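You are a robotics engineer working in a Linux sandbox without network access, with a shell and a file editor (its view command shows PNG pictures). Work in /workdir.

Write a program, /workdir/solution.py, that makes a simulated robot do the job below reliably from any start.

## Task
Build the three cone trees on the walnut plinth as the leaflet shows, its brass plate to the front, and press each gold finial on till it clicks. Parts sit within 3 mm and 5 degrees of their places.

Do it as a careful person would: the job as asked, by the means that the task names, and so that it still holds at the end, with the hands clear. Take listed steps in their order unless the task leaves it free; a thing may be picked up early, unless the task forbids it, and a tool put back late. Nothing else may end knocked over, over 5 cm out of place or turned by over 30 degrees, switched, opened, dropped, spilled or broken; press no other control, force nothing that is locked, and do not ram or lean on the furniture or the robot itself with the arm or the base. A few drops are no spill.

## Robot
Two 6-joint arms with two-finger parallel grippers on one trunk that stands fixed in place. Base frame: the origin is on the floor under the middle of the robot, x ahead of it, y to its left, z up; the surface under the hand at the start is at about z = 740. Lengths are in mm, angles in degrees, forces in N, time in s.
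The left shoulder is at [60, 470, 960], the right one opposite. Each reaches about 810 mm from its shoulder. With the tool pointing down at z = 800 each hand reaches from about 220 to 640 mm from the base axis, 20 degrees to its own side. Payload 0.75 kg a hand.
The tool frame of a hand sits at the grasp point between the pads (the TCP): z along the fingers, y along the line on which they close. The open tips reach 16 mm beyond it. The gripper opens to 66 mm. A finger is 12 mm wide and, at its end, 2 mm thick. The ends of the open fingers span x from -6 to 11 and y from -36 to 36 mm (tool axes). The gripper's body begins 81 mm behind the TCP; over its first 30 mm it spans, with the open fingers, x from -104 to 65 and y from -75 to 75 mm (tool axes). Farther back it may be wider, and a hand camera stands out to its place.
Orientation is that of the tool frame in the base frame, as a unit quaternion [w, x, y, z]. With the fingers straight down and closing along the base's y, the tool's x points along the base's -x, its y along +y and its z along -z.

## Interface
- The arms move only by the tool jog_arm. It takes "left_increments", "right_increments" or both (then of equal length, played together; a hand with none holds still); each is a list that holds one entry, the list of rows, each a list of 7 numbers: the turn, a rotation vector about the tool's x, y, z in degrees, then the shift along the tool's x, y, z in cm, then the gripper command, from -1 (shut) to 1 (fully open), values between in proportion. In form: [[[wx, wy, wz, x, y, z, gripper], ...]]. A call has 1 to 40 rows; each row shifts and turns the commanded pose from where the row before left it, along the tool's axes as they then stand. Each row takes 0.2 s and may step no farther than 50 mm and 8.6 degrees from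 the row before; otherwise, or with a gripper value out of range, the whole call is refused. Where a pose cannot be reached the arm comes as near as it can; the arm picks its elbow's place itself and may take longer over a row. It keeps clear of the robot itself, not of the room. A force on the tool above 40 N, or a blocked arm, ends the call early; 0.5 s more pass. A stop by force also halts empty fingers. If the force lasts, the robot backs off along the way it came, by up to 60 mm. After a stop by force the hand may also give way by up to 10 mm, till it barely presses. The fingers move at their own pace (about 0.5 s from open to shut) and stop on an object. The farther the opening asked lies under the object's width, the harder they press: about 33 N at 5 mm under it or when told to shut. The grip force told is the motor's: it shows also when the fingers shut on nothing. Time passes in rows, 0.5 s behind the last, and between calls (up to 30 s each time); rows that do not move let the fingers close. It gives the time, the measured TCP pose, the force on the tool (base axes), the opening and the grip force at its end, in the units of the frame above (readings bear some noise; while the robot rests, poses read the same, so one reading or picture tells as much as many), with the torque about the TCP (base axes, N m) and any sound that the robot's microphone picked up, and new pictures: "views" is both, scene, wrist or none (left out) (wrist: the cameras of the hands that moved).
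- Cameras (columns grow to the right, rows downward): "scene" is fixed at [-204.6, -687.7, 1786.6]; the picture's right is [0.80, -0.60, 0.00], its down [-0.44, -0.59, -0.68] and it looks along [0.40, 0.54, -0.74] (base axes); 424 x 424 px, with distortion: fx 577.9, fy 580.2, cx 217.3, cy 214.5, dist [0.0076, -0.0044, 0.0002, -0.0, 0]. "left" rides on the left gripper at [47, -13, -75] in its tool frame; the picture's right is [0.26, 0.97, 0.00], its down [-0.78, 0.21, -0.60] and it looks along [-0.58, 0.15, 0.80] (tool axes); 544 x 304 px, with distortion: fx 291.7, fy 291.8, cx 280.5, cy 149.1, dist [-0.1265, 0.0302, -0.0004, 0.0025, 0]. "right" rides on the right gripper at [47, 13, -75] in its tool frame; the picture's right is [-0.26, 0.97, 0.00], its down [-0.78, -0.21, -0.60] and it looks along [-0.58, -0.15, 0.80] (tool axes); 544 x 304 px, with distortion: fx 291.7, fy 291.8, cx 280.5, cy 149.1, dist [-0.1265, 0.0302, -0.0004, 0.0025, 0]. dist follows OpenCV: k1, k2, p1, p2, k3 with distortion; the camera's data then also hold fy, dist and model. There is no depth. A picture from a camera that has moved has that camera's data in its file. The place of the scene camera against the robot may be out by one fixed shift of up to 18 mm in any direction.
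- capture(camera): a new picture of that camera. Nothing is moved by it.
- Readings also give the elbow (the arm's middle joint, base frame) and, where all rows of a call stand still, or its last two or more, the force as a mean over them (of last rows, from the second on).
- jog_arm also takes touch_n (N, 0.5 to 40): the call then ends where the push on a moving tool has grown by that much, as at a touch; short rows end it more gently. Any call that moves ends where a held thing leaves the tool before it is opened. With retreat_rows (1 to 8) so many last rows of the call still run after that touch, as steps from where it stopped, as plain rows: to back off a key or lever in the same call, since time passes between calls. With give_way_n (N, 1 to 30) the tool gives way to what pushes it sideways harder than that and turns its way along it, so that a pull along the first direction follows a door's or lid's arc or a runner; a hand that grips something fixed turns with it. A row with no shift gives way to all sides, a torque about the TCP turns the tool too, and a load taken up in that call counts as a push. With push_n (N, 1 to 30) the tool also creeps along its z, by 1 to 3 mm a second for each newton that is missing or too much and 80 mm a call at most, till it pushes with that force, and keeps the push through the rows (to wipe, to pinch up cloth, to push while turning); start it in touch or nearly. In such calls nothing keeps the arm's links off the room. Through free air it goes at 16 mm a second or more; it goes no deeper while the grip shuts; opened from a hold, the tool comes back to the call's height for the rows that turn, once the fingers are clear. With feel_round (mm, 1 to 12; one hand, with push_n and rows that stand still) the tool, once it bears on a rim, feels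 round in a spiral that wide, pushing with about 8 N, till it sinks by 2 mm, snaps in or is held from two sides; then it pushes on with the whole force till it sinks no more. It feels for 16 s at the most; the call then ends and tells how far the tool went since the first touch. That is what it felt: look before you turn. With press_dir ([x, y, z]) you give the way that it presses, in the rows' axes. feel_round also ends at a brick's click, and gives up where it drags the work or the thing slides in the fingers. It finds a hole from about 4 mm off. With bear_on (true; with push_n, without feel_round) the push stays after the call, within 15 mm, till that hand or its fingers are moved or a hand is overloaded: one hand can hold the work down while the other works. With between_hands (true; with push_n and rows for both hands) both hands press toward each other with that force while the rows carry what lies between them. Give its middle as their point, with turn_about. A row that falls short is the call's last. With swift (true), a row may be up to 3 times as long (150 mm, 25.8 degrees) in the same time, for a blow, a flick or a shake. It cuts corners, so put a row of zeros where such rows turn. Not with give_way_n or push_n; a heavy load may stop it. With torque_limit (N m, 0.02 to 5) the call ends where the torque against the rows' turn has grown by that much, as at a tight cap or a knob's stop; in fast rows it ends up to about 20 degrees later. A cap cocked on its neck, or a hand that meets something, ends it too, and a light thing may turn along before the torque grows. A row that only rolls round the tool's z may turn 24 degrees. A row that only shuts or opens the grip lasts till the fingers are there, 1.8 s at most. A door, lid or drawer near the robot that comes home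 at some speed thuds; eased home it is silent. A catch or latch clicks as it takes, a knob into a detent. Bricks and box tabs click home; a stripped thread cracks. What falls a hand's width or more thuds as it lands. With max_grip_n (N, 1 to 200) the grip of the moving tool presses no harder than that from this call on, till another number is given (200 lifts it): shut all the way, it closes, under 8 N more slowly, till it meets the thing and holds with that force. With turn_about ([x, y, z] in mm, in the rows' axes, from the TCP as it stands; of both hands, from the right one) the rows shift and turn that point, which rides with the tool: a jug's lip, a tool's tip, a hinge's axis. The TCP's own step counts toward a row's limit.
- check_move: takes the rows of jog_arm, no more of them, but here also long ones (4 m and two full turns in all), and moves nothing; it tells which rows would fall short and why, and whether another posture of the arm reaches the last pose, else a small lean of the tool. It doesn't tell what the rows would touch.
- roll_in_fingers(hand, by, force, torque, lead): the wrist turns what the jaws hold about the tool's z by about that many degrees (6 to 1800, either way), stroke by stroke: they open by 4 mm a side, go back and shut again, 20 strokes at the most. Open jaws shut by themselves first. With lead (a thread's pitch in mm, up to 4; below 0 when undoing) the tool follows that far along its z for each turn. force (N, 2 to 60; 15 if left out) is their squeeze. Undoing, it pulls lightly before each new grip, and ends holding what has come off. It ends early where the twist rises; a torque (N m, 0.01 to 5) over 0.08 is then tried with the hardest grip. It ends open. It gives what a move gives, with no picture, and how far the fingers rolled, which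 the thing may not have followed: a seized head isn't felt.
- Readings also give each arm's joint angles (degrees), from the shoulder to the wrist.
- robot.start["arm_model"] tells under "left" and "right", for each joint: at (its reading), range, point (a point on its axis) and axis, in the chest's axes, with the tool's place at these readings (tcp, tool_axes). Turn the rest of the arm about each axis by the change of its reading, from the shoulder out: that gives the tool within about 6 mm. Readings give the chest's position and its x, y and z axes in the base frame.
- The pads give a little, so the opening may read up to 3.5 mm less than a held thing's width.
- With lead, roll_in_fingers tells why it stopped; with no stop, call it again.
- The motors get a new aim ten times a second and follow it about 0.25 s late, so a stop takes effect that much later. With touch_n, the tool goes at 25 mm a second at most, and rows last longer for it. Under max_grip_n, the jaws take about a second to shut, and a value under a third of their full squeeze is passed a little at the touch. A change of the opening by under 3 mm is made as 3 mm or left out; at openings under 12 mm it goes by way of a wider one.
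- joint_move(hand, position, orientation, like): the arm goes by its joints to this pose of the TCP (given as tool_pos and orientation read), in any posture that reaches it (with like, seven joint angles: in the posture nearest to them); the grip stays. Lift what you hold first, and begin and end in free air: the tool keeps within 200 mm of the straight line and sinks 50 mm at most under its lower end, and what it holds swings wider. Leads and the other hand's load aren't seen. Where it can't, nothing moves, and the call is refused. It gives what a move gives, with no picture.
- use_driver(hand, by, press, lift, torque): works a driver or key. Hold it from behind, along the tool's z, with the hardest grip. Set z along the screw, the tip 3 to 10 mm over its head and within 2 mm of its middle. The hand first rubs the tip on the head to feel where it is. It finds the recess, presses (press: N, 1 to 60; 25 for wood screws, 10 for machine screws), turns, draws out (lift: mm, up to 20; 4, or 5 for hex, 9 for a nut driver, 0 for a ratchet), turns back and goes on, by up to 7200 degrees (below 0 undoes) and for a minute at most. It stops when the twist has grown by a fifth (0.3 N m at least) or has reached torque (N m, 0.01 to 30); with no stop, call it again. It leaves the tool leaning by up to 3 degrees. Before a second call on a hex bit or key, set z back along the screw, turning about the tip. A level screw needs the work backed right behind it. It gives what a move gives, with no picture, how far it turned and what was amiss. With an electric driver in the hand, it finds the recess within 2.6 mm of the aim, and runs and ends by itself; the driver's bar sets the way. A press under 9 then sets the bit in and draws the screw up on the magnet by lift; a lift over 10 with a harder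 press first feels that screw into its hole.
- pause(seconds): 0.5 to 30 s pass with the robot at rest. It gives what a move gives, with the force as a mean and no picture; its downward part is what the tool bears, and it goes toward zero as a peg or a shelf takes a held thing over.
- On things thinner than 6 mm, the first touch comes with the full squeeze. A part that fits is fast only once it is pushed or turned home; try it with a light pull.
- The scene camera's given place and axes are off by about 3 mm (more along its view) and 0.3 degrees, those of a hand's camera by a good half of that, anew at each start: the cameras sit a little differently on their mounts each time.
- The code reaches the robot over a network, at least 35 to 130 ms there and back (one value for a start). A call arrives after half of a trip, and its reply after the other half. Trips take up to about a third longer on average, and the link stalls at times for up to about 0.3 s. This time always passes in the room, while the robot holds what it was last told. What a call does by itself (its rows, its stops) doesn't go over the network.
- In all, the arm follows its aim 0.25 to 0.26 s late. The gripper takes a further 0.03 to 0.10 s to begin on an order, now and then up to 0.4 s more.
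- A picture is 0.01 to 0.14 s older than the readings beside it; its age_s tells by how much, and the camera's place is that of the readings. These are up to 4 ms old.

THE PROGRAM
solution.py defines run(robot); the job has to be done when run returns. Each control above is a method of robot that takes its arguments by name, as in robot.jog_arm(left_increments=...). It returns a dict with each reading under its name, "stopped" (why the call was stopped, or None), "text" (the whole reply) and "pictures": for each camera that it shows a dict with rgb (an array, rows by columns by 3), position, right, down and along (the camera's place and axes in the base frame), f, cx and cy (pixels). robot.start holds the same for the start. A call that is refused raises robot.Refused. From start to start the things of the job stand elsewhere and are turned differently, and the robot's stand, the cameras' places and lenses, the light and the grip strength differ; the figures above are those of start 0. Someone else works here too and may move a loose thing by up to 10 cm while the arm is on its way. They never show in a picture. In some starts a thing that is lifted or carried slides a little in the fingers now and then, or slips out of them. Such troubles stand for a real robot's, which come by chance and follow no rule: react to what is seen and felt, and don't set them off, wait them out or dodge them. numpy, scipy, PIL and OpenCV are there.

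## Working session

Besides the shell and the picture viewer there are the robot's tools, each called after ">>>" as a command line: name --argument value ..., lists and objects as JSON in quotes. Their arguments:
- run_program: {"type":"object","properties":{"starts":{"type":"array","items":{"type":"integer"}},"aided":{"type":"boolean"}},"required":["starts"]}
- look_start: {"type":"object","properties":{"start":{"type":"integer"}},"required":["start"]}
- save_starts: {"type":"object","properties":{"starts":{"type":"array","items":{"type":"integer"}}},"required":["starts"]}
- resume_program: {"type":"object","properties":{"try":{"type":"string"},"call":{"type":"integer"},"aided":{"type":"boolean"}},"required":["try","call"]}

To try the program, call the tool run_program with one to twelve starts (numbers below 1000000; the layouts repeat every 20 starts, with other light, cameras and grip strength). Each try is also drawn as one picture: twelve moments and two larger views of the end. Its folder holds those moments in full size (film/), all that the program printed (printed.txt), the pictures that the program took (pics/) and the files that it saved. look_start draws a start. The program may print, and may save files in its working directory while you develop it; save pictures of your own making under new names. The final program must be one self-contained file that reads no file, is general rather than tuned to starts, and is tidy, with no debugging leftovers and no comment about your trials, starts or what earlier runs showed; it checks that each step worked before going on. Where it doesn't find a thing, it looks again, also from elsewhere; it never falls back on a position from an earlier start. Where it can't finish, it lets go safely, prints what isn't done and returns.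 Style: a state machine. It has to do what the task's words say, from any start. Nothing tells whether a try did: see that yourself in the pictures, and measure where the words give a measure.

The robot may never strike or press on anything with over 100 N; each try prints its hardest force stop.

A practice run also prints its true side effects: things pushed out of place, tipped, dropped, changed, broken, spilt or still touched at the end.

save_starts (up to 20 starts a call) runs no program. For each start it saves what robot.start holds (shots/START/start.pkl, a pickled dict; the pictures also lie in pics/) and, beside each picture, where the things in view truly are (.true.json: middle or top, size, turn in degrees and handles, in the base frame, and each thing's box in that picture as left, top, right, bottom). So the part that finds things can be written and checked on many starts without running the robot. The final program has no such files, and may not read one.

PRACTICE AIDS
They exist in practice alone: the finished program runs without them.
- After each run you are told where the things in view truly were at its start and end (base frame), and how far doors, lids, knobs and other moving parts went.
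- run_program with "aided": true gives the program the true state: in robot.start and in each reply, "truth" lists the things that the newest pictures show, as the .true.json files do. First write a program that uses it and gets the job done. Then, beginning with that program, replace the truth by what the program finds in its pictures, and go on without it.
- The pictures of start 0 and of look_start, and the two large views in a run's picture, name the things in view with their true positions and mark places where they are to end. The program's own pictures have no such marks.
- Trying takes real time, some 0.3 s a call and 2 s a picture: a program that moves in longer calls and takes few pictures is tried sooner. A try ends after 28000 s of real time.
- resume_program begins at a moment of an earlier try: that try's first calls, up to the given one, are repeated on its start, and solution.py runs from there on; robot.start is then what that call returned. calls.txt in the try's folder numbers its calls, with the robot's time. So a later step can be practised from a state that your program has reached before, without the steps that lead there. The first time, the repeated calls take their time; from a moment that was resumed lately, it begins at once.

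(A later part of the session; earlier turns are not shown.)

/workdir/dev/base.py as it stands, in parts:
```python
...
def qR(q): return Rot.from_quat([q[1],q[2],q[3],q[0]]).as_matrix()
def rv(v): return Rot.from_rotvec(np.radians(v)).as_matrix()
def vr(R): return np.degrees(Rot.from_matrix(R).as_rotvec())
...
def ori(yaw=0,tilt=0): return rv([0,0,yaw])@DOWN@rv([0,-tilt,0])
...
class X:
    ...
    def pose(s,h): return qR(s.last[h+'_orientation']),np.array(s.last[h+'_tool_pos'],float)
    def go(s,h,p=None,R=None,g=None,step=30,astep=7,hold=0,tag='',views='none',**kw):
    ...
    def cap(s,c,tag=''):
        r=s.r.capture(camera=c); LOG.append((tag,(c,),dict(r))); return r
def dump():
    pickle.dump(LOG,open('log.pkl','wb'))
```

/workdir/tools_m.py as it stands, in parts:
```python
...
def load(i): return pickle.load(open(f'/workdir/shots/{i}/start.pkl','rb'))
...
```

View /workdir/tmp/a.png

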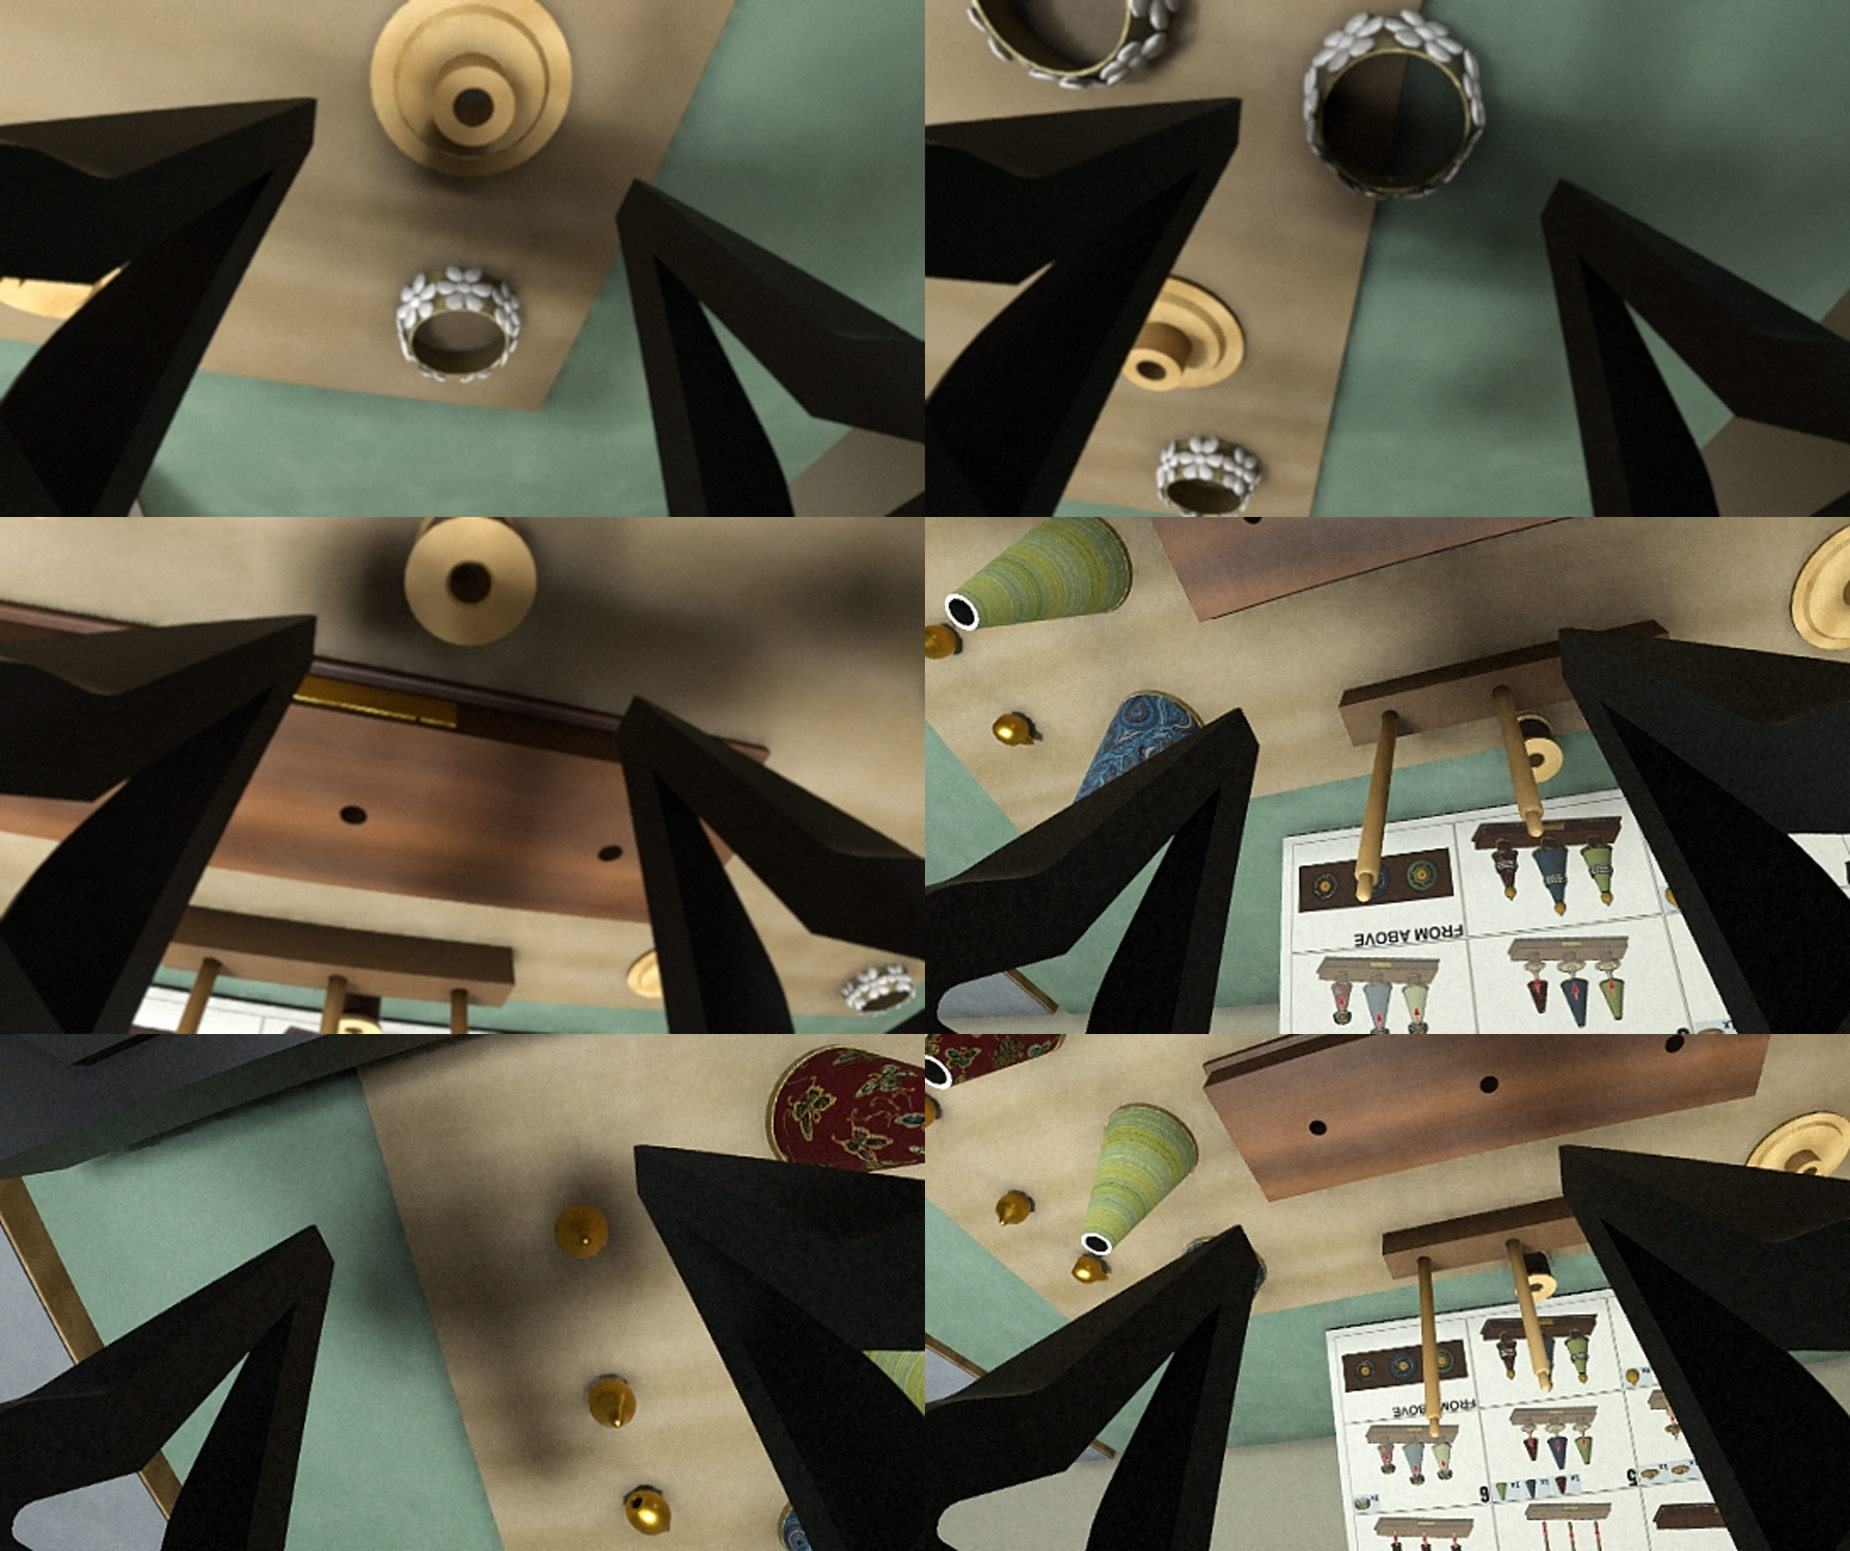

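```bash
cd /workdir; cat >> dev/base.py <<'E'
SIDE={'left':-1,'right':1}
def Rz(a): c,s=np.cos(np.radians(a)),np.sin(np.radians(a)); return np.array([[c,-s,0],[s,c,0],[0,0,1.]])
def Ry(a): c,s=np.cos(np.radians(a)),np.sin(np.radians(a)); return np.array([[c,0,s],[0,1,0],[-s,0,c]])
def fk(h,q):
    s=SIDE[h]; q=[q[0],q[1],*q[3:]] if len(q)==7 else q
    R=Rz(s*q[0])@Ry(q[1]); p=np.array([60,-470*s,960.])+R@[60,0,300]
    R=R@Ry(q[2]); p=p+R@[0,0,300]
    R=R@Rz(s*q[3])@Ry(q[4])@Rz(s*q[5])
    return R,p+R@[0,0,199.7]
def ik(h,R,p):
    s=SIDE[h]; w=p-199.7*R[:,2]-[60,-470*s,960.]
    a=np.degrees(np.arctan2(w[1],w[0])); d=np.linalg.norm(w); L=np.hypot(60,300)
    if d>598 or d<150: return None
    b=np.degrees(np.arctan2(np.hypot(w[0],w[1]),w[2]))
    u=b-np.degrees(np.arccos((L*L+d*d-9e4)/(2*L*d))); f=b+np.degrees(np.arccos((9e4+d*d-L*L)/(600*d)))
    q2=u-11.31
    M=(Rz(a)@Ry(f)).T@R
    q5=np.degrees(np.arctan2(M[1,2],M[0,2])); q6=np.degrees(np.arccos(M[2,2])); q7=np.degrees(np.arctan2(M[2,1],-M[2,0]))
    q=np.array([s*a,q2,f-q2,s*q5,q6,s*q7])
    if not(-100<q[1]<68 and abs(q[3])<120 and 8<q[4]<122 and abs(q[5])<170): return None
    return q
def path_ok(h,A,B):
    w=vr(A[0].T@B[0]); last=None
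    for t in np.linspace(0,1,15):
        q=ik(h,A[0]@rv(w*t),A[1]+t*(B[1]-A[1]))
        if q is None or (last is not None and np.abs(q-last).max()>40): return False
        last=q
    return True
E
cat > dev/e2.py <<'E'
def run(robot):
    x=X(robot); rng=np.random.default_rng(1)
    T=robot.start['truth']
    rods=np.array([t['centre'] for t in T if 'rod' in t['name']]); 
    c=np.array([t['centre'] for t in T if 'short rod' in t['name']][0])
    try:
        for h in ('left','right'): print(h,fk(h,robot.start[h+'_joint angles'])[1],x.pose(h)[1],ik(h,*x.pose(h)),robot.start[h+'_joint angles'])
        for h in ('left','right'): x.go(h,[300,-SIDE[h]*400,1080],tag='away')
        for h in ('right','left'):
            n=0; s=SIDE[h]
            while n<26:
                p=np.array([rng.uniform(260,c[0]),c[1]-s*rng.uniform(-60,400),rng.uniform(985,1040)])
                R=ori(rng.uniform(-40,100)*s,rng.uniform(-30,40))@rv([rng.uniform(-10,10),0,0])
                C=p+R@[47,13*s,-75]; a=R@[-.58,-.15*s,.8]
                if a[2]>-.5: continue
                g=C+a*(750-C[2])/a[2]
                if not(c[0]-240<g[0]<c[0]-20 and abs(g[1]-c[1])<380): continue
                if not path_ok(h,x.cmd[h],(R,p)): continue
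                x.go(h,p,R,tag='v',views='wrist',hold=1); n+=1
            x.go(h,[300,-s*400,1080],ori(),tag='away')
        x.cap('scene','s')
    finally: dump()
E
cat dev/base.py dev/e2.py > solution.py
```

```text
(no output)
```

>>> run_program --starts '[0,6,13]' --aided true

```text
start 0: the program ran to its end; ended at 160 s after 57 calls; force stops 0; side effects: none; picture: runs/004_start0/film.png
truly, at the start (base frame, mm): medium rod middle [490.0, -80.0, 832.0], turned -90.0 degrees; wooden spool middle [259.0, 13.0, 763.0], turned -100.0 degrees; medium disc middle [240.0, 235.0, 756.0], turned -90.0 degrees; striped tree cone middle [347.0, -242.0, 796.0], turned -167.0 degrees; daisy collar middle [484.0, 386.0, 756.0], turned -136.0 degrees; wooden spool middle [538.0, 3.0, 763.0], turned 129.0 degrees; large disc middle [481.0, 213.0, 756.0], turned -5.0 degrees; paisley tree cone middle [474.0, -256.0, 806.0], turned -156.0 degrees; daisy collar middle [271.0, 354.0, 756.0], turned -15.0 degrees; short rod middle [490.0, -10.0, 822.0], turned -90.0 degrees; wooden spool middle [246.0, -101.0, 763.0], turned 162.0 degrees; small disc middle [392.0, 371.0, 756.0], turned 144.0 degrees; brocade tree cone middle [240.0, -265.0, 786.0], turned 50.0 degrees; daisy collar middle [288.0, 438.0, 756.0], turned -47.0 degrees; gold finial middle [436.0, -368.0, 757.0], turned 123.0 degrees; gold finial middle [355.0, -380.0, 761.0], turned -90.0 degrees
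truly, at the end (base frame, mm): medium rod middle [490.0, -80.0, 832.0], turned -90.0 degrees; wooden spool middle [259.0, 13.0, 763.0], turned -100.0 degrees; medium disc middle [240.0, 235.0, 756.0], turned -90.0 degrees; striped tree cone middle [347.0, -242.0, 796.0], turned -167.0 degrees; daisy collar middle [484.0, 386.0, 756.0], turned -136.0 degrees; long rod middle [490.0, 60.0, 842.0], turned -90.0 degrees; wooden spool middle [538.0, 3.0, 763.0], turned 129.0 degrees; large disc middle [481.0, 213.0, 756.0], turned -5.0 degrees; paisley tree cone middle [474.0, -256.0, 806.0], turned -156.0 degrees; daisy collar middle [271.0, 354.0, 756.0], turned -15.0 degrees; short rod middle [490.0, -10.0, 822.0], turned -90.0 degrees; wooden spool middle [246.0, -101.0, 763.0], turned 162.0 degrees; small disc middle [392.0, 371.0, 756.0], turned 144.0 degrees; brocade tree cone middle [240.0, -265.0, 786.0], turned 50.0 degrees; daisy collar middle [288.0, 438.0, 756.0], turned -47.0 degrees; gold finial middle [436.0, -368.0, 757.0], turned 123.0 degrees
v left t 100.6 cmd [ 316.06   65.51 1037.64] err [-0.16  1.79  1.56] [ 0.45  0.03 -0.34] F [-7.3, 11.0, -4.5] o 66.0 0.0 
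v left t 103.8 cmd [ 359.45  337.99 1030.96] err [ 0.05 -0.09 -4.76] [0.15 1.31 0.21] F [9.5, -4.6, 3.0] o 66.0 0.1 
v left t 105.4 cmd [ 312.46  284.96 1023.78] err [-2.36  2.34  3.02] [-0.43 -0.06  0.23] F [-6.8, 6.5, -4.5] o 66.0 0.1 
v left t 109.5 cmd [332.49 261.01 986.94] err [ 0.61 -0.11 -4.94] [ 0.42  0.94 -0.22] F [8.9, -3.3, 0.1] o 66.0 0.0 
v left t 113.5 cmd [ 262.23   80.42 1036.21] err [1.47 1.38 0.69] [ 0.26 -0.13  0.75] F [-5.0, 11.5, -5.3] o 66.0 0.2 
v left t 117.5 cmd [ 284.77  268.16 1003.77] err [ 0.73 -0.66 -3.27] [ 0.84  0.81 -0.23] F [7.7, -4.6, 2.0] o 66.0 0.1 
v left t 121.5 cmd [ 261.27  165.3  1024.95] err [-0.47  0.3  -7.95] [1.52 0.83 0.38] F [-0.2, 0.6, -3.4] o 66.0 0.2 
v left t 124.5 cmd [ 269.61  -20.25 1013.53] err [ 1.79 -0.75  0.37] [ 0.34 -0.48  0.33] F [-8.0, 16.5, -7.2] o 66.0 0.0 
v left t 127.1 cmd [306.13 228.06 999.61] err [ 2.07 -4.86 -5.41] [0.89 0.95 0.29] F [6.2, -8.2, 0.8] o 66.0 0.0 
v left t 129.9 cmd [ 328.93  145.52 1019.51] err [ 0.97  0.58 -0.11] [ 0.04 -0.34  0.6 ] F [-7.9, 9.3, -4.7] o 66.0 0.0 
v left t 131.8 cmd [262.53 224.03 997.74] err [ 0.77 -1.13 -5.34] [1.27 0.27 0.45] F [5.3, -8.4, 1.3] o 66.0 0.2 
v left t 134.4 cmd [ 344.99  -10.14 1010.12] err [-0.29 -0.26  0.48] [ 0.54 -0.36  0.06] F [-11.2, 15.7, -5.4] o 66.0 0.0 
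v left t 137.2 cmd [ 314.81  223.71 1014.  ] err [ 0.19 -4.51 -6.1 ] [ 0.58  0.76 -0.31] F [7.6, -8.3, 1.4] o 66.0 0.1 
v left t 139.6 cmd [ 368.73  195.08 1004.98] err [-3.63  1.22  2.42] [ 0.28 -0.14 -0.23] F [-6.9, 4.3, -1.1] o 66.0 0.0 
v left t 141.8 cmd [ 270.66   36.61 1015.67] err [-0.46 -0.51  0.43] [ 0.18 -0.16  0.29] F [-8.7, 14.8, -5.9] o 66.0 0.0 
v left t 144.6 cmd [ 284.76    4.75 1023.29] err [  2.04  -3.15 -15.79] [2.15 0.28 0.14] F [6.7, -13.4, 2.8] o 66.0 0.1 
v left t 147.8 cmd [ 313.78  345.86 1000.39] err [ 2.22 -2.06 -2.99] [0.07 0.69 0.35] F [6.8, -5.2, 2.8] o 66.0 0.0 
v left t 150.2 cmd [ 295.74  133.02 1008.09] err [-1.64  4.58  1.51] [ 0.86 -0.08  0.02] F [-5.1, 7.0, -1.6] o 66.0 0.0 
v left t 153.5 cmd [ 263.65  223.4  1002.7 ] err [ 2.05 -2.1   1.3 ] [-0.28 -0.43 -0.56] F [2.6, -2.9, 2.1] o 66.0 0.1 
v left t 155.9 cmd [ 266.04   -5.55 1001.31] err [ 2.96 -0.85 -0.01] [0.13 0.07 0.24] F [-7.5, 17.2, -6.4] o 66.0 0.0 
away left t 159.4 cmd [ 300.  400. 1080.] err [ 3.4 -3.4  0.2] [0.11 0.23 0.  ] F [7.0, -2.8, 2.3] o 66.0 0.1

start 6: the program ran to its end; ended at 159 s after 57 calls; force stops 0; side effects: none; picture: runs/004_start6/film.png
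truly, at the start (base frame, mm): medium rod middle [540.0, -80.0, 832.0], turned -90.0 degrees; wooden spool middle [280.0, 90.0, 763.0], turned -90.0 degrees; medium disc middle [290.0, 235.0, 756.0], turned -90.0 degrees; striped tree cone middle [405.0, -265.0, 796.0], turned -90.0 degrees; daisy collar middle [473.0, 381.0, 756.0], turned 92.0 degrees; long rod middle [540.0, 60.0, 842.0], turned -90.0 degrees; wooden spool middle [523.0, -137.0, 763.0], turned -9.0 degrees; large disc middle [555.0, 226.0, 756.0], turned -167.0 degrees; paisley tree cone middle [525.0, -265.0, 806.0], turned -20.0 degrees; daisy collar middle [393.0, 419.0, 756.0], turned 45.0 degrees; short rod middle [540.0, -10.0, 822.0], turned -90.0 degrees; wooden spool middle [505.0, -56.0, 763.0], turned 89.0 degrees; small disc middle [443.0, 215.0, 756.0], turned -99.0 degrees; brocade tree cone middle [290.0, -265.0, 786.0], turned 50.0 degrees; daisy collar middle [305.0, 360.0, 756.0], turned -90.0 degrees; gold finial middle [495.0, -380.0, 761.0], turned -90.0 degrees
truly, at the end (base frame, mm): medium rod middle [540.0, -80.0, 832.0], turned -90.0 degrees; wooden spool middle [280.0, 90.0, 763.0], turned -90.0 degrees; medium disc middle [290.0, 235.0, 756.0], turned -90.0 degrees; striped tree cone middle [405.0, -265.0, 796.0], turned -90.0 degrees; daisy collar middle [473.0, 381.0, 756.0], turned 92.0 degrees; long rod middle [540.0, 60.0, 842.0], turned -90.0 degrees; wooden spool middle [523.0, -137.0, 763.0], turned -9.0 degrees; large disc middle [555.0, 226.0, 756.0], turned -167.0 degrees; paisley tree cone middle [525.0, -265.0, 806.0], turned -20.0 degrees; daisy collar middle [393.0, 419.0, 756.0], turned 45.0 degrees; short rod middle [540.0, -10.0, 822.0],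 turned -90.0 degrees; wooden spool middle [505.0, -56.0, 763.0], turned 89.0 degrees; small disc middle [443.0, 215.0, 756.0], turned -99.0 degrees; brocade tree cone middle [290.0, -265.0, 786.0], turned 50.0 degrees; daisy collar middle [305.0, 360.0, 756.0], turned -90.0 degrees; gold finial middle [495.0, -380.0, 761.0], turned -90.0 degrees
7.5 cmd [ 502.52  350.82 1019.75] err [-4.42 -2.22  4.15] [-0.62  0.    0.03] F [-11.8, 0.7, -4.6] o 65.9 0.0 
v left t 100.9 cmd [ 288.68  171.   1032.08] err [0.32 1.9  4.82] [-0.46 -0.57 -0.17] F [-7.0, 9.0, -3.3] o 65.9 0.0 
v left t 102.5 cmd [ 328.24   65.51 1037.64] err [-3.04  1.99  5.46] [-0.13  0.08 -0.41] F [-7.2, 9.4, -3.5] o 65.9 0.2 
v left t 105.8 cmd [ 381.07  337.99 1030.96] err [ 3.33 -0.29 -5.26] [-0.19  1.15 -0.1 ] F [10.1, -4.3, 2.2] o 65.9 0.0 
v left t 107.4 cmd [ 323.87  284.96 1023.78] err [-0.87  2.44  4.52] [-0.69 -0.39 -0.39] F [-5.9, 6.2, -3.7] o 65.9 0.0 
v left t 111.6 cmd [348.25 261.01 986.94] err [ 1.25 -1.61 -4.44] [ 0.16  1.19 -0.45] F [10.1, -3.4, -0.5] o 65.9 0.1 
v left t 115.6 cmd [ 262.72   80.42 1036.21] err [-0.92 -0.12  4.69] [-0.27 -0.47  0.53] F [-5.4, 9.4, -5.2] o 65.9 0.1 
v left t 119.7 cmd [ 290.16  268.16 1003.77] err [ 0.94 -0.16 -0.87] [ 0.27  0.84 -0.61] F [7.7, -4.0, 1.5] o 65.9 0.1 
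v left t 123.7 cmd [ 261.55  165.3  1024.95] err [-0.35  2.3  -8.25] [1.3  1.11 0.32] F [0.5, 0.4, -4.1] o 65.9 0.1 
v left t 126.7 cmd [ 271.7   -20.25 1013.53] err [1.1  1.15 4.47] [ 0.17 -0.28 -0.13] F [-7.7, 16.1, -7.0] o 65.9 0.1 
v left t 129.3 cmd [316.16 228.06 999.61] err [ 0.24 -3.16 -5.01] [0.62 1.16 0.08] F [6.7, -8.2, 1.1] o 65.9 0.0 
v left t 132.2 cmd [ 343.91  145.52 1019.51] err [-0.31 -0.32  4.39] [-0.35 -0.25  0.28] F [-8.7, 9.7, -5.6] o 65.9 0.1 
v left t 134.2 cmd [263.07 224.03 997.74] err [ 1.03 -4.13 -5.14] [0.79 0.31 0.27] F [4.7, -8.2, 0.7] o 65.9 0.1 
v left t 136.8 cmd [ 363.46  -10.14 1010.12] err [-3.66 -0.86  3.58] [ 0.04 -0.35 -0.18] F [-10.3, 14.1, -6.3] o 65.9 0.1 
v left t 139.7 cmd [ 326.73  223.71 1014.  ] err [ 2.97 -4.61 -5.9 ] [ 0.32  0.75 -0.44] F [7.0, -8.2, 0.8] o 65.9 0.0 
v left t 142.1 cmd [ 392.37  195.08 1004.98] err [-2.47 -0.58  4.82] [-0.24  0.16 -0.38] F [-8.6, 5.2, -2.2] o 65.9 0.1 
v left t 145.9 cmd [ 460.31  155.86 1022.11] err [0.79 0.44 1.09] [-0.22  0.39  0.36] F [-2.4, 2.0, -0.1] o 65.9 0.0 
v left t 148.9 cmd [ 272.98   36.61 1015.67] err [ -0.08  -0.71 -12.57] [ 2.04  0.6  -0.04] F [10.8, -17.2, 4.1] o 65.9 0.0 
v left t 151.7 cmd [ 290.15    4.75 1023.29] err [  0.45  -2.65 -14.49] [ 1.93  0.72 -0.08] F [7.3, -12.6, 2.8] o 65.9 0.1 
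v left t 155.0 cmd [ 325.47  345.86 1000.39] err [-1.07 -3.96 -4.79] [0.01 0.8  0.03] F [7.0, -4.8, 2.2] o 65.9 0.0 
away left t 158.6 cmd [ 300.  400. 1080.] err [ 2.  -1.7 -5.7] [-0.23  1.38 -0.57] F [0.9, -1.0, -5.4] o 65.9 0.0

start 13: the program ran to its end; ended at 157 s after 57 calls; force stops 0; side effects: none; picture: runs/004_start13/film.png
truly, at the start (base frame, mm): medium rod middle [490.0, -30.0, 832.0], turned -90.0 degrees; wooden spool middle [329.0, 248.0, 763.0], turned 86.0 degrees; medium disc middle [240.0, 285.0, 756.0], turned -90.0 degrees; striped tree cone middle [363.0, -228.0, 796.0], turned -40.0 degrees; daisy collar middle [518.0, 409.0, 756.0], turned 69.0 degrees; long rod middle [490.0, 110.0, 842.0], turned -90.0 degrees; wooden spool middle [439.0, 109.0, 763.0], turned -22.0 degrees; large disc middle [470.0, 285.0, 756.0], turned -90.0 degrees; paisley tree cone middle [475.0, -215.0, 806.0], turned -20.0 degrees; daisy collar middle [419.0, 442.0, 756.0], turned -15.0 degrees; short rod middle [490.0, 40.0, 822.0], turned -90.0 degrees; wooden spool middle [265.0, 74.0, 763.0], turned -100.0 degrees; small disc middle [334.0, 339.0, 756.0], turned -159.0 degrees; brocade tree cone middle [240.0, -215.0, 786.0], turned 50.0 degrees; daisy collar middle [316.0, 486.0, 756.0], turned 129.0 degrees; gold finial middle [432.0, -340.0, 757.0], turned 30.0 degrees
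truly, at the end (base frame, mm): wooden spool middle [329.0, 248.0, 763.0], turned 86.0 degrees; medium disc middle [240.0, 285.0, 756.0], turned -90.0 degrees; striped tree cone middle [363.0, -228.0, 796.0], turned -40.0 degrees; daisy collar middle [518.0, 409.0, 756.0], turned 69.0 degrees; long rod middle [490.0, 110.0, 842.0], turned -90.0 degrees; wooden spool middle [439.0, 109.0, 763.0], turned -22.0 degrees; large disc middle [470.0, 285.0, 756.0], turned -90.0 degrees; paisley tree cone middle [475.0, -215.0, 806.0], turned -20.0 degrees; daisy collar middle [419.0, 442.0, 756.0], turned -15.0 degrees; short rod middle [490.0, 40.0, 822.0], turned -90.0 degrees; wooden spool middle [265.0, 74.0, 763.0], turned -100.0 degrees; small disc middle [334.0, 339.0, 756.0], turned -159.0 degrees; brocade tree cone middle [240.0, -215.0, 786.0], turned 50.0 degrees; daisy collar middle [316.0, 486.0, 756.0], turned 129.0 degrees; gold finial middle [432.0, -340.0, 757.0], turned 30.0 degrees; gold finial middle [355.0, -330.0, 761.0], turned -90.0 degrees
 
v left t 100.0 cmd [ 312.46  334.96 1023.78] err [-0.26 -0.16  0.92] [-0.94 -0.07  0.02] F [-6.1, 4.5, -3.7] o 66.0 0.1 
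v left t 104.3 cmd [332.49 311.01 986.94] err [ 0.31 -1.01 -4.14] [-0.4   1.02 -0.41] F [9.8, -2.8, 0.9] o 66.0 0.0 
v left t 107.9 cmd [ 277.96   43.55 1026.27] err [ 1.44 -0.05  2.83] [-0.03  0.07  0.69] F [-9.2, 15.3, -5.2] o 66.0 0.0 
v left t 109.4 cmd [ 262.23  130.42 1036.21] err [ 1.27 -4.12 -4.01] [1.14 0.76 0.12] F [5.7, -10.4, 3.2] o 66.0 0.1 
v left t 111.5 cmd [ 375.63   15.57 1036.34] err [1.57 1.23 1.46] [0.1  0.15 0.57] F [-6.7, 9.5, -4.0] o 66.0 0.0 
v left t 116.1 cmd [ 284.77  318.16 1003.77] err [ 0.83  1.64 -2.57] [-0.38  0.66 -0.47] F [6.7, -3.2, 0.7] o 66.0 0.1 
v left t 120.2 cmd [ 261.27  215.3  1024.95] err [ 0.73  2.8  -6.15] [0.75 1.39 0.62] F [0.0, 0.1, -4.0] o 66.0 0.1 
v left t 123.2 cmd [ 269.61   29.75 1013.53] err [1.59 0.85 2.47] [-0.26 -0.52  0.04] F [-6.0, 11.2, -5.7] o 66.0 0.1 
v left t 125.9 cmd [306.13 278.06 999.61] err [ 2.47 -1.96 -4.51] [0.19 0.89 0.09] F [5.8, -4.7, 0.8] o 66.0 0.0 
v left t 128.8 cmd [ 328.93  195.52 1019.51] err [-1.03 -0.22  1.89] [-0.49 -0.07  0.47] F [-6.1, 7.2, -4.1] o 66.0 0.1 
v left t 130.8 cmd [262.53 274.03 997.74] err [ 0.27  0.07 -3.84] [0.39 0.56 0.38] F [5.3, -6.5, 1.2] o 66.0 0.1 
v left t 133.5 cmd [ 344.99   39.86 1010.12] err [-0.29  1.44 -0.32] [ 0.22 -0.17  0.12] F [-8.1, 10.4, -4.2] o 66.0 0.1 
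v left t 136.3 cmd [ 314.81  273.71 1014.  ] err [ 2.29 -2.81 -8.3 ] [-0.1   0.88 -0.24] F [7.1, -6.6, 0.3] o 66.0 0.1 
v left t 138.8 cmd [ 368.73  245.08 1004.98] err [-3.23  1.62  1.92] [-0.54  0.24 -0.67] F [-7.6, 4.1, -1.7] o 66.0 0.0 
v left t 141.0 cmd [ 270.66   86.61 1015.67] err [-0.36  1.09  3.23] [-0.33 -0.16 -0.01] F [-6.1, 10.1, -4.1] o 66.0 0.0 
v left t 144.1 cmd [ 324.13   85.47 1026.05] err [ 0.77 -0.57  2.25] [-0.24 -0.13  0.34] F [1.6, -2.7, 2.3] o 66.0 0.0 
v left t 145.9 cmd [ 284.76   54.75 1023.29] err [  2.14   0.65 -10.29] [1.44 0.67 0.01] F [6.6, -10.1, 2.5] o 66.0 0.0 
v left t 149.2 cmd [ 313.78  395.86 1000.39] err [ 0.12 -2.86 -1.69] [-0.48  0.84 -0.07] F [5.2, -3.9, 2.3] o 66.0 0.0 
v left t 151.7 cmd [ 295.74  183.02 1008.09] err [-0.64  2.08  0.91] [ 0.21 -0.02 -0.18] F [-4.1, 5.8, -2.4] o 66.0 0.0 
v left t 155.1 cmd [ 263.65  273.4  1002.7 ] err [1.95 0.3  3.7 ] [-0.97 -0.7  -0.69] F [-0.1, -1.4, 1.7] o 66.0 0.0 
away left t 157.0 cmd [ 300.  400. 1080.] err [ 0.8 -0.1 -8. ] [-0.46  1.49 -0.11] F [0.1, -0.5, -3.8] o 66.0 0.1
```

```bash
cd /workdir; ls runs; head -3 runs/004_start0/printed.txt
```

```text
002_start1
003_start0
004_start0
004_start13
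004_start6
left [ 365.48  203.52 1042.3 ] [ 365.2  203.8 1042.6] [41.12  9.21 81.59 -0.04 89.84 41.  ] [41.1, 9.4, 0.0, 81.4, 0.0, 90.0, 41.0]
right [ 273.38  -98.93 1076.74] [ 273.   -99.2 1076.9] [60.12 14.41 67.75  0.01 98.51 60.12] [60.1, 14.6, 0.0, 67.5, 0.0, 98.7, 60.1]
away left t 2.2 cmd [ 300.  400. 1080.] err [ 4.9 -0.2  0.1] [-0.23  0.34  0.  ] F [7.4, -2.3, 2.6] o 66.0 0.1 
```

```bash
cd /workdir; sed -i 's/R@\[60,0,300\]/R@[59.55,0,300]/; s/np.hypot(60,300)/np.hypot(59.55,300)/; s/u-11.31/u-11.23/' dev/base.py; cat > dev/an1.py <<'E'
import sys; sys.path.insert(0,'/workdir/dev'); sys.path.insert(0,'/workdir')
from base import *
from scipy.optimize import least_squares
def cam(p):
    R=np.array([p['right'],p['down'],p['along']]).T; u,s,vt=np.linalg.svd(R); return u@vt,np.array(p['position'],float)
def proj(p,R,C,P):
    c=(np.atleast_2d(P)-C)@R; x=c[:,0]/c[:,2]; y=c[:,1]/c[:,2]; r=x*x+y*y; k=p['dist']; d=1+k[0]*r+k[1]*r*r+k[4]*r**3
    return np.c_[p['f']*(x*d+2*k[2]*x*y+k[3]*(r+2*x*x))+p['cx'],p['fy']*(y*d+k[2]*(r+2*y*y)+2*k[3]*x*y)+p['cy']]
A=np.linspace(0,2*np.pi,32,endpoint=False); CIR=np.c_[np.cos(A),np.sin(A),0*A]
def hole(p,g,R,C,P,rad,w):
    uv=proj(p,R,C,P+rad*CIR); c0=proj(p,R,C,P)[0]
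    if (uv.min(0)<6).any() or (uv.max(0)>[538,298]).any(): return None
    d=uv-c0
    def samp(q): return cv2.remap(g,q[...,0].astype('f4'),q[...,1].astype('f4'),cv2.INTER_LINEAR)
    o=np.mgrid[-w:w+.1:.5,-w:w+.1:.5].reshape(2,-1).T
    sc=np.percentile(samp(c0+o[:,None]+1.3*d)-samp(c0+o[:,None]+.6*d),20,axis=1)
    if sc.max()<12: return None
    c=c0+o[sc.argmax()]
    t=np.linspace(.4,1.6,25); pr=samp(c+t[None,:,None]*d[:,None]); dr=np.maximum(np.diff(pr,axis=1),0)**3
    tt=(dr*(t[1:]+t[:-1])/2).sum(1)/(dr.sum(1)+1e-9)
    sol=np.linalg.lstsq(np.c_[np.ones(32),CIR[:,:2]],tt,rcond=None)[0]
    res=np.std(tt-np.c_[np.ones(32),CIR[:,:2]]@sol)
    if res>.1: return None
    return c+sol[1]*d[0]+sol[2]*d[8],sol[0]*rad
def feats(T):
    o=[]
    for t in T:
        if t['tilt']==0 and any(k in t['name'] for k in ('spool','disc','cone')):
            o.append((t['name'],np.array([*t['centre'][:2],t['foot_top_z'][1]]),t.get('box')))
    return o
if __name__=='__main__':
  for st in (0,6,13):
    L=pickle.load(open(f'/workdir/runs/004_start{st}/log.pkl','rb'))
    out=[]
    for tag,c,r in L:
        if tag!='v': continue
        h=c[0]; p=r['pictures'][h]; R,C=cam(p)
        T=[t for t in r['truth'] if 'box' in t and min(t['box'][:2])>0 and t['box'][2]<543 and t['box'][3]<303 and t['tilt']==0]
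        def pts(t):
            x,y,_=t['centre']; z0,z1=t['foot_top_z']; a=t['size'][0]/2; n=t['name']
            prof=[(a,z0),(9,z1)] if 'cone' in n else [(a,z0),(a,z0+3),(11,z1)] if 'disc' in n else [(a,z0),(a,z1)] if 'spool' in n else [(a,z0+5),(a-6,z1)] if 'collar' in n else [(5,z0),(3,z1)] if 'rod' in n else [(6,z0),(11,z0+11),(0,z1)]
            return np.vstack([[x,y,z]+r_*CIR for r_,z in prof])
        if len(T)<3: continue
        Rt,pt=qR(r[h+'_orientation']),np.array(r[h+'_tool_pos'])
        def f(v):
            D=rv(v[:3]); o=[]
            for t in T:
                uv=proj(p,D@R,pt+v[3:]+D@(C-pt),pts(t)); b=np.r_[uv.min(0),uv.max(0)]-t['box']; o+=[(b[0]+b[2])/2,(b[1]+b[3])/2]
            return np.r_[o,v[3:]/15]
        s=least_squares(f,np.zeros(6),loss='soft_l1')
        out.append((h,s.x))
        if st==0 : print(h[0],np.round(r[h+'_joint angles']).astype(int),len(T),'world',s.x,'tool',Rt.T@s.x[:3],round(np.std(s.fun),1))
    for h in ('left','right'): a=np.array([o for k,o in out if k==h]); print(st,h,a.mean(0),a.std(0))
E
python3 dev/an1.py
```

```text
0 left nan nan
0 right nan nan
6 left nan nan
6 right nan nan
13 left nan nan
13 right nan nan/workdir/dev/an1.py:53: RuntimeWarning: Mean of empty slice.
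  for h in ('left','right'): a=np.array([o for k,o in out if k==h]); print(st,h,a.mean(0),a.std(0))
numpy/_core/_methods.py:144: RuntimeWarning: invalid value encountered in scalar divide
  ret = ret.dtype.type(ret / rcount)
numpy/_core/_methods.py:222: RuntimeWarning: Degrees of freedom <= 0 for slice
  ret = _var(a, axis=axis, dtype=dtype, out=out, ddof=ddof,
numpy/_core/_methods.py:180: RuntimeWarning: invalid value encountered in divide
  arrmean = um.true_divide(arrmean, div, out=arrmean,
numpy/_core/_methods.py:214: RuntimeWarning: invalid value encountered in scalar divide
  ret = ret.dtype.type(ret / rcount)
```

```bash
cd /workdir; cat > dev/an2.py <<'E'
from an1 import *
import itertools
def collect(path):
    L=pickle.load(open(path,'rb')); TT={}
    for tag,c,r in L:
        for n,P,_ in feats(r.get('truth',[])): TT[tuple(P)]=n
    PP=np.array(list(TT)); obs=[]
    for k,(tag,c,r) in enumerate(L):
        if tag!='v': continue
        h=c[0]; p=r['pictures'][h]; R,C=cam(p); g=cv2.GaussianBlur(p['rgb'].astype('f4').mean(2),(0,0),.6)
        Rt,pt=qR(r[h+'_orientation']),np.array(r[h+'_tool_pos'])
        c_=(PP-C)@R; ok=(c_[:,2]>50)&(np.abs(c_[:,0]/c_[:,2])<1.15)&(np.abs(c_[:,1]/c_[:,2])<.65)
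        P=PP[ok]; 
        if len(P)<2: continue
        # response map: dark centre vs bright ring
        maps=[]
        for Pi in P:
            uv=proj(p,R,C,Pi+5.7*CIR[::2]); d=uv-proj(p,R,C,Pi)[0]
            yy,xx=np.mgrid[:304,:544].astype('f4')
            ring=np.min([cv2.remap(g,xx+np.float32(1.3*a),yy+np.float32(1.3*b),1) for a,b in d],0)
            m=(ring-cv2.GaussianBlur(g,(0,0),1.))/(ring+30)
            maps.append(cv2.dilate(np.maximum(m,0),np.ones((7,7))))
        best=(-1,)
        for v in itertools.product(np.arange(-7,7.1,1),repeat=3):
            D=rv(v); uv=np.round(proj(p,D@R,pt+D@(C-pt),P)).astype(int)
            s=sum(m[b,a] for m,(a,b) in zip(maps,uv) if 0<=a<544 and 0<=b<304)-1e-4*np.dot(v,v)
            if s>best[0]: best=(s,v)
        D=rv(best[1]); o=[]
        for Pi in P:
            a=hole(p,g,D@R,pt+D@(C-pt),Pi,5.7,7)
            if a is not None: o.append((Pi,a[0],a[1],TT[tuple(Pi)]))
        if o: obs.append(dict(h=h,k=k,q=np.array(r[h+'_joint angles']),R=R,C=C,Rt=Rt,pt=pt,p={a:b for a,b in p.items() if a!='rgb'},o=o,prev=np.array(L[k-1][2][h+'_joint angles']),cmd=c))
    return obs
if __name__=='__main__':
  for st in (0,6,13):
    obs=collect(f'/workdir/runs/004_start{st}/log.pkl'); pickle.dump(obs,open(f'/workdir/tmp/obs{st}.pkl','wb'))
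    for h in ('left','right'):
        out=[]
        for b in obs:
            if b['h']!=h or len(b['o'])<3: continue
            P=np.array([o[0] for o in b['o']]); U=np.array([o[1] for o in b['o']])
            def f(v):
                D=rv(v[:3]); return np.r_[(proj(b['p'],D@b['R'],b['pt']+v[3:]+D@(b['C']-b['pt']),P)-U).ravel(),v[3:]/20]
            s=least_squares(f,np.zeros(6),loss='soft_l1'); out.append(s.x)
            if st==0: print(h[0],np.round(b['q']).astype(int),len(P),'world',s.x,'tool',b['Rt'].T@s.x[:3],round(np.std(s.fun),1))
        print(st,h,np.median(out,0),np.std(out,0))
    for n in ('spool','disc','cone'): print(n,np.median([o[2] for b in obs for o in b['o'] if n in o[3]]))
E
cd dev; time python3 an2.py
```

```text
l [65 22  0 72 -9 91  0] 4 world [ 1.83 -2.72  0.11  4.96  1.21  2.41] tool [-3.22  0.52 -0.3 ] 0.1
l [ 35  -1   0 100 -21  99 -62] 3 world [ 3.   -1.68 -0.4   5.91 -0.08  5.02] tool [-1.24  3.18 -0.57] 0.1
l [ 38  -8   0 112  -7  82 -10] 3 world [ 3.9  -2.2  -0.32  1.08 -1.14  1.78] tool [-4.23  1.51  0.01] 0.1
l [  7  15   0  81  21  92 -92] 4 world [ 3.21  0.39 -0.25  0.23  2.35 -0.84] tool [ 0.8   3.11 -0.43] 0.0
l [ 22  -2   0 100   3  88 -69] 4 world [ 3.08 -0.45 -0.24  3.87  3.97  1.65] tool [-0.42  3.1  -0.07] 0.1
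l [ 40   4   0  94  -7 101 -39] 4 world [ 2.72 -1.64 -0.36  6.55  3.33  2.92] tool [-2.06  2.36 -0.65] 0.1
l [ 60  19   0  69   6  96 -10] 5 world [ 2.29 -2.17  0.18  6.12  2.23 -0.17] tool [-2.81  1.36 -0.5 ] 0.1
l [ 50  -8   0 109  14  64 -22] 5 world [ 2.44 -1.34 -0.55  4.43  3.9  -1.92] tool [-1.95  1.83  0.96] 0.1
l [ 63  40   0  40  11 100  70] 5 world [ 2.02 -2.15  0.57  2.7   3.19 -0.66] tool [-1.7  -2.38 -0.68] 0.2
l [ 58   2   0 103 -13  88 -34] 3 world [ 1.18 -2.95 -0.5   5.28  4.48  1.09] tool [-2.89  1.38 -0.31] 0.1
l [ 56  40   0  40   8  93 -41] 4 world [ 2.73 -1.79  0.57  5.01 -0.57  1.15] tool [-1.46  2.95 -0.35] 0.1
l [46 11  0 87 -2 98  6] 3 world [ 2.87 -2.18 -0.28  3.67  3.01  1.25] tool [-3.54  0.18 -0.7 ] 0.1
l [ 61  39   0  41   8 114  44] 4 world [ 2.11 -2.14  0.51  4.1   2.49  1.55] tool [-2.45 -1.25 -1.31] 0.1
l [ 63  25   0  66   4  78 -14] 4 world [ 2.23 -2.05  0.09  4.63  0.94  0.21] tool [-2.5   1.66  0.41] 0.1
l [ 33 -12   0 116 -10  77 -62] 4 world [ 2.62 -1.14 -0.58  5.63  3.17  2.58] tool [-0.89  2.71  0.64] 0.1
l [ 53   0   0 101   4  64 -24] 3 world [ 2.29 -1.8  -0.38  3.29  2.61 -0.79] tool [-2.12  1.75  1.05] 0.1
l [ 43   0   0 102  12  88  49] 3 world [ 3.19 -1.96 -0.65  0.77  4.43 -2.78] tool [-2.98 -2.36 -0.17] 0.1
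0 left [ 2.62 -1.96 -0.28  4.43  2.61  1.15] [0.62 0.77 0.39 1.83 1.66 1.87]
r [ 19  -3   0 106  -7  80 -72] 4 world [-1.08 -0.54 -0.29  1.11 -2.59 -0.64] tool [0.46 1.09 0.38] 0.0
r [ 50   4   0  92 -13  97 -44] 6 world [-0.89 -1.31 -0.37  2.2  -1.92 -0.07] tool [1.06 0.99 0.75] 0.1
r [60 30  0 58  6 98 56] 3 world [-0.52 -0.72 -0.95  2.13 -0.83 -1.21] tool [ 0.43 -0.65  1.04] 0.0
r [ 60  13   0  87 -10  81 -17] 3 world [-1.   -1.31 -0.2   1.36 -0.55 -0.67] tool [1.48 0.73 0.18] 0.0
r [ 16 -28   0 126   5  76 -53] 4 world [-1.14 -0.47 -0.53 -0.48 -2.51 -2.49] tool [0.93 0.9  0.38] 0.3
r [ 48  10   0  90   5  91 -12] 4 world [-1.06 -1.05 -0.4   0.76 -2.54 -1.73] tool [1.35 0.32 0.69] 0.1
r [54 20  0 77  7 94 10] 5 world [-1.21 -1.28 -0.47 -0.18 -0.85 -2.92] tool [ 1.63 -0.14  0.79] 0.2
r [ 51  19   0  74   4  98 -32] 4 world [-1.41 -1.09 -0.49  1.64 -0.53 -1.06] tool [1.17 1.14 0.85] 0.1
r [ 53  16   0  81   7  89 -30] 5 world [-1.34 -1.06 -0.44  1.44 -1.09 -1.63] tool [1.21 1.09 0.66] 0.1
r [ 46  27   0  63  10  79 -47] 3 world [-1.52 -0.23 -0.75  2.23  0.4   0.23] tool [0.37 1.55 0.64] 0.1
r [51 44  0 35 26 95 90] 4 world [-1.27 -0.46 -0.83  0.74  2.59 -3.38] tool [ 0.37 -1.22  0.93] 0.2
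r [ 28  -9   0 113   8  77 -62] 7 world [-1.27 -0.43 -0.35  1.14 -2.64 -1.85] tool [0.51 1.23 0.4 ] 0.1
r [46  1  0 99 10 75 -4] 5 world [-1.06 -0.79 -0.45 -0.06 -1.77 -2.65] tool [1.33 0.18 0.37] 0.2
r [54  9  0 88 -3 86  6] 4 world [-0.92 -1.56 -0.32 -0.61 -1.66 -3.22] tool [ 1.76 -0.33  0.43] 0.1
r [ 54  32   0  54   4 116  33] 3 world [-1.1  -1.33 -0.64 -0.32 -0.47 -2.01] tool [ 1.16 -0.68  1.26] 0.0
r [46 16  0 82  8 96  2] 4 world [-1.47 -1.18 -0.49 -0.47 -0.85 -1.67] tool [1.7  0.09 0.94] 0.1
r [ 36  10   0  89   1  86 -62] 6 world [-1.29 -0.62 -0.45  2.16 -1.84 -1.21] tool [0.42 1.31 0.59] 0.1
r [47 15  0 79 11 89 65] 3 world [-0.98 -0.84 -0.57 -0.32 -0.18 -2.73] tool [ 0.56 -1.12  0.65] 0.1
r [ 67  33   0  53  -4 101  31] 5 world [-0.76 -1.42 -0.65  0.09 -0.09 -2.88] tool [ 1.38 -0.64  0.84] 0.1
0 right [-1.1  -1.05 -0.47  0.76 -0.85 -1.73] [0.24 0.38 0.18 1.   1.25 1.03]
spool 5.279448327585573
disc 5.014287025618509
cone 6.139473549204183
6 left [ 2.04 -5.11 -1.17  2.2  -3.78 -1.11] [1.09 0.92 0.82 2.2  2.83 2.74]
6 right [ 3.43 -0.58  2.85 -3.23  5.2   4.57] [0.66 1.05 0.35 1.88 1.55 1.7 ]
spool 5.267418954894891
disc 4.9982059149874365
cone 5.791352176718016
13 left [ 1.64 -0.77  1.17  1.59  2.47  1.38] [0.36 0.78 0.3  1.17 1.24 1.03]
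13 right [-0.94  1.52 -1.18  1.31 -1.88  1.54] [0.38 0.53 0.32 1.6  1.04 0.98]
spool 5.404467796830403
disc 5.185130332044339
cone 5.852182621825696
real	0m40.458s
user	0m38.574s
sys	0m3.061s
```

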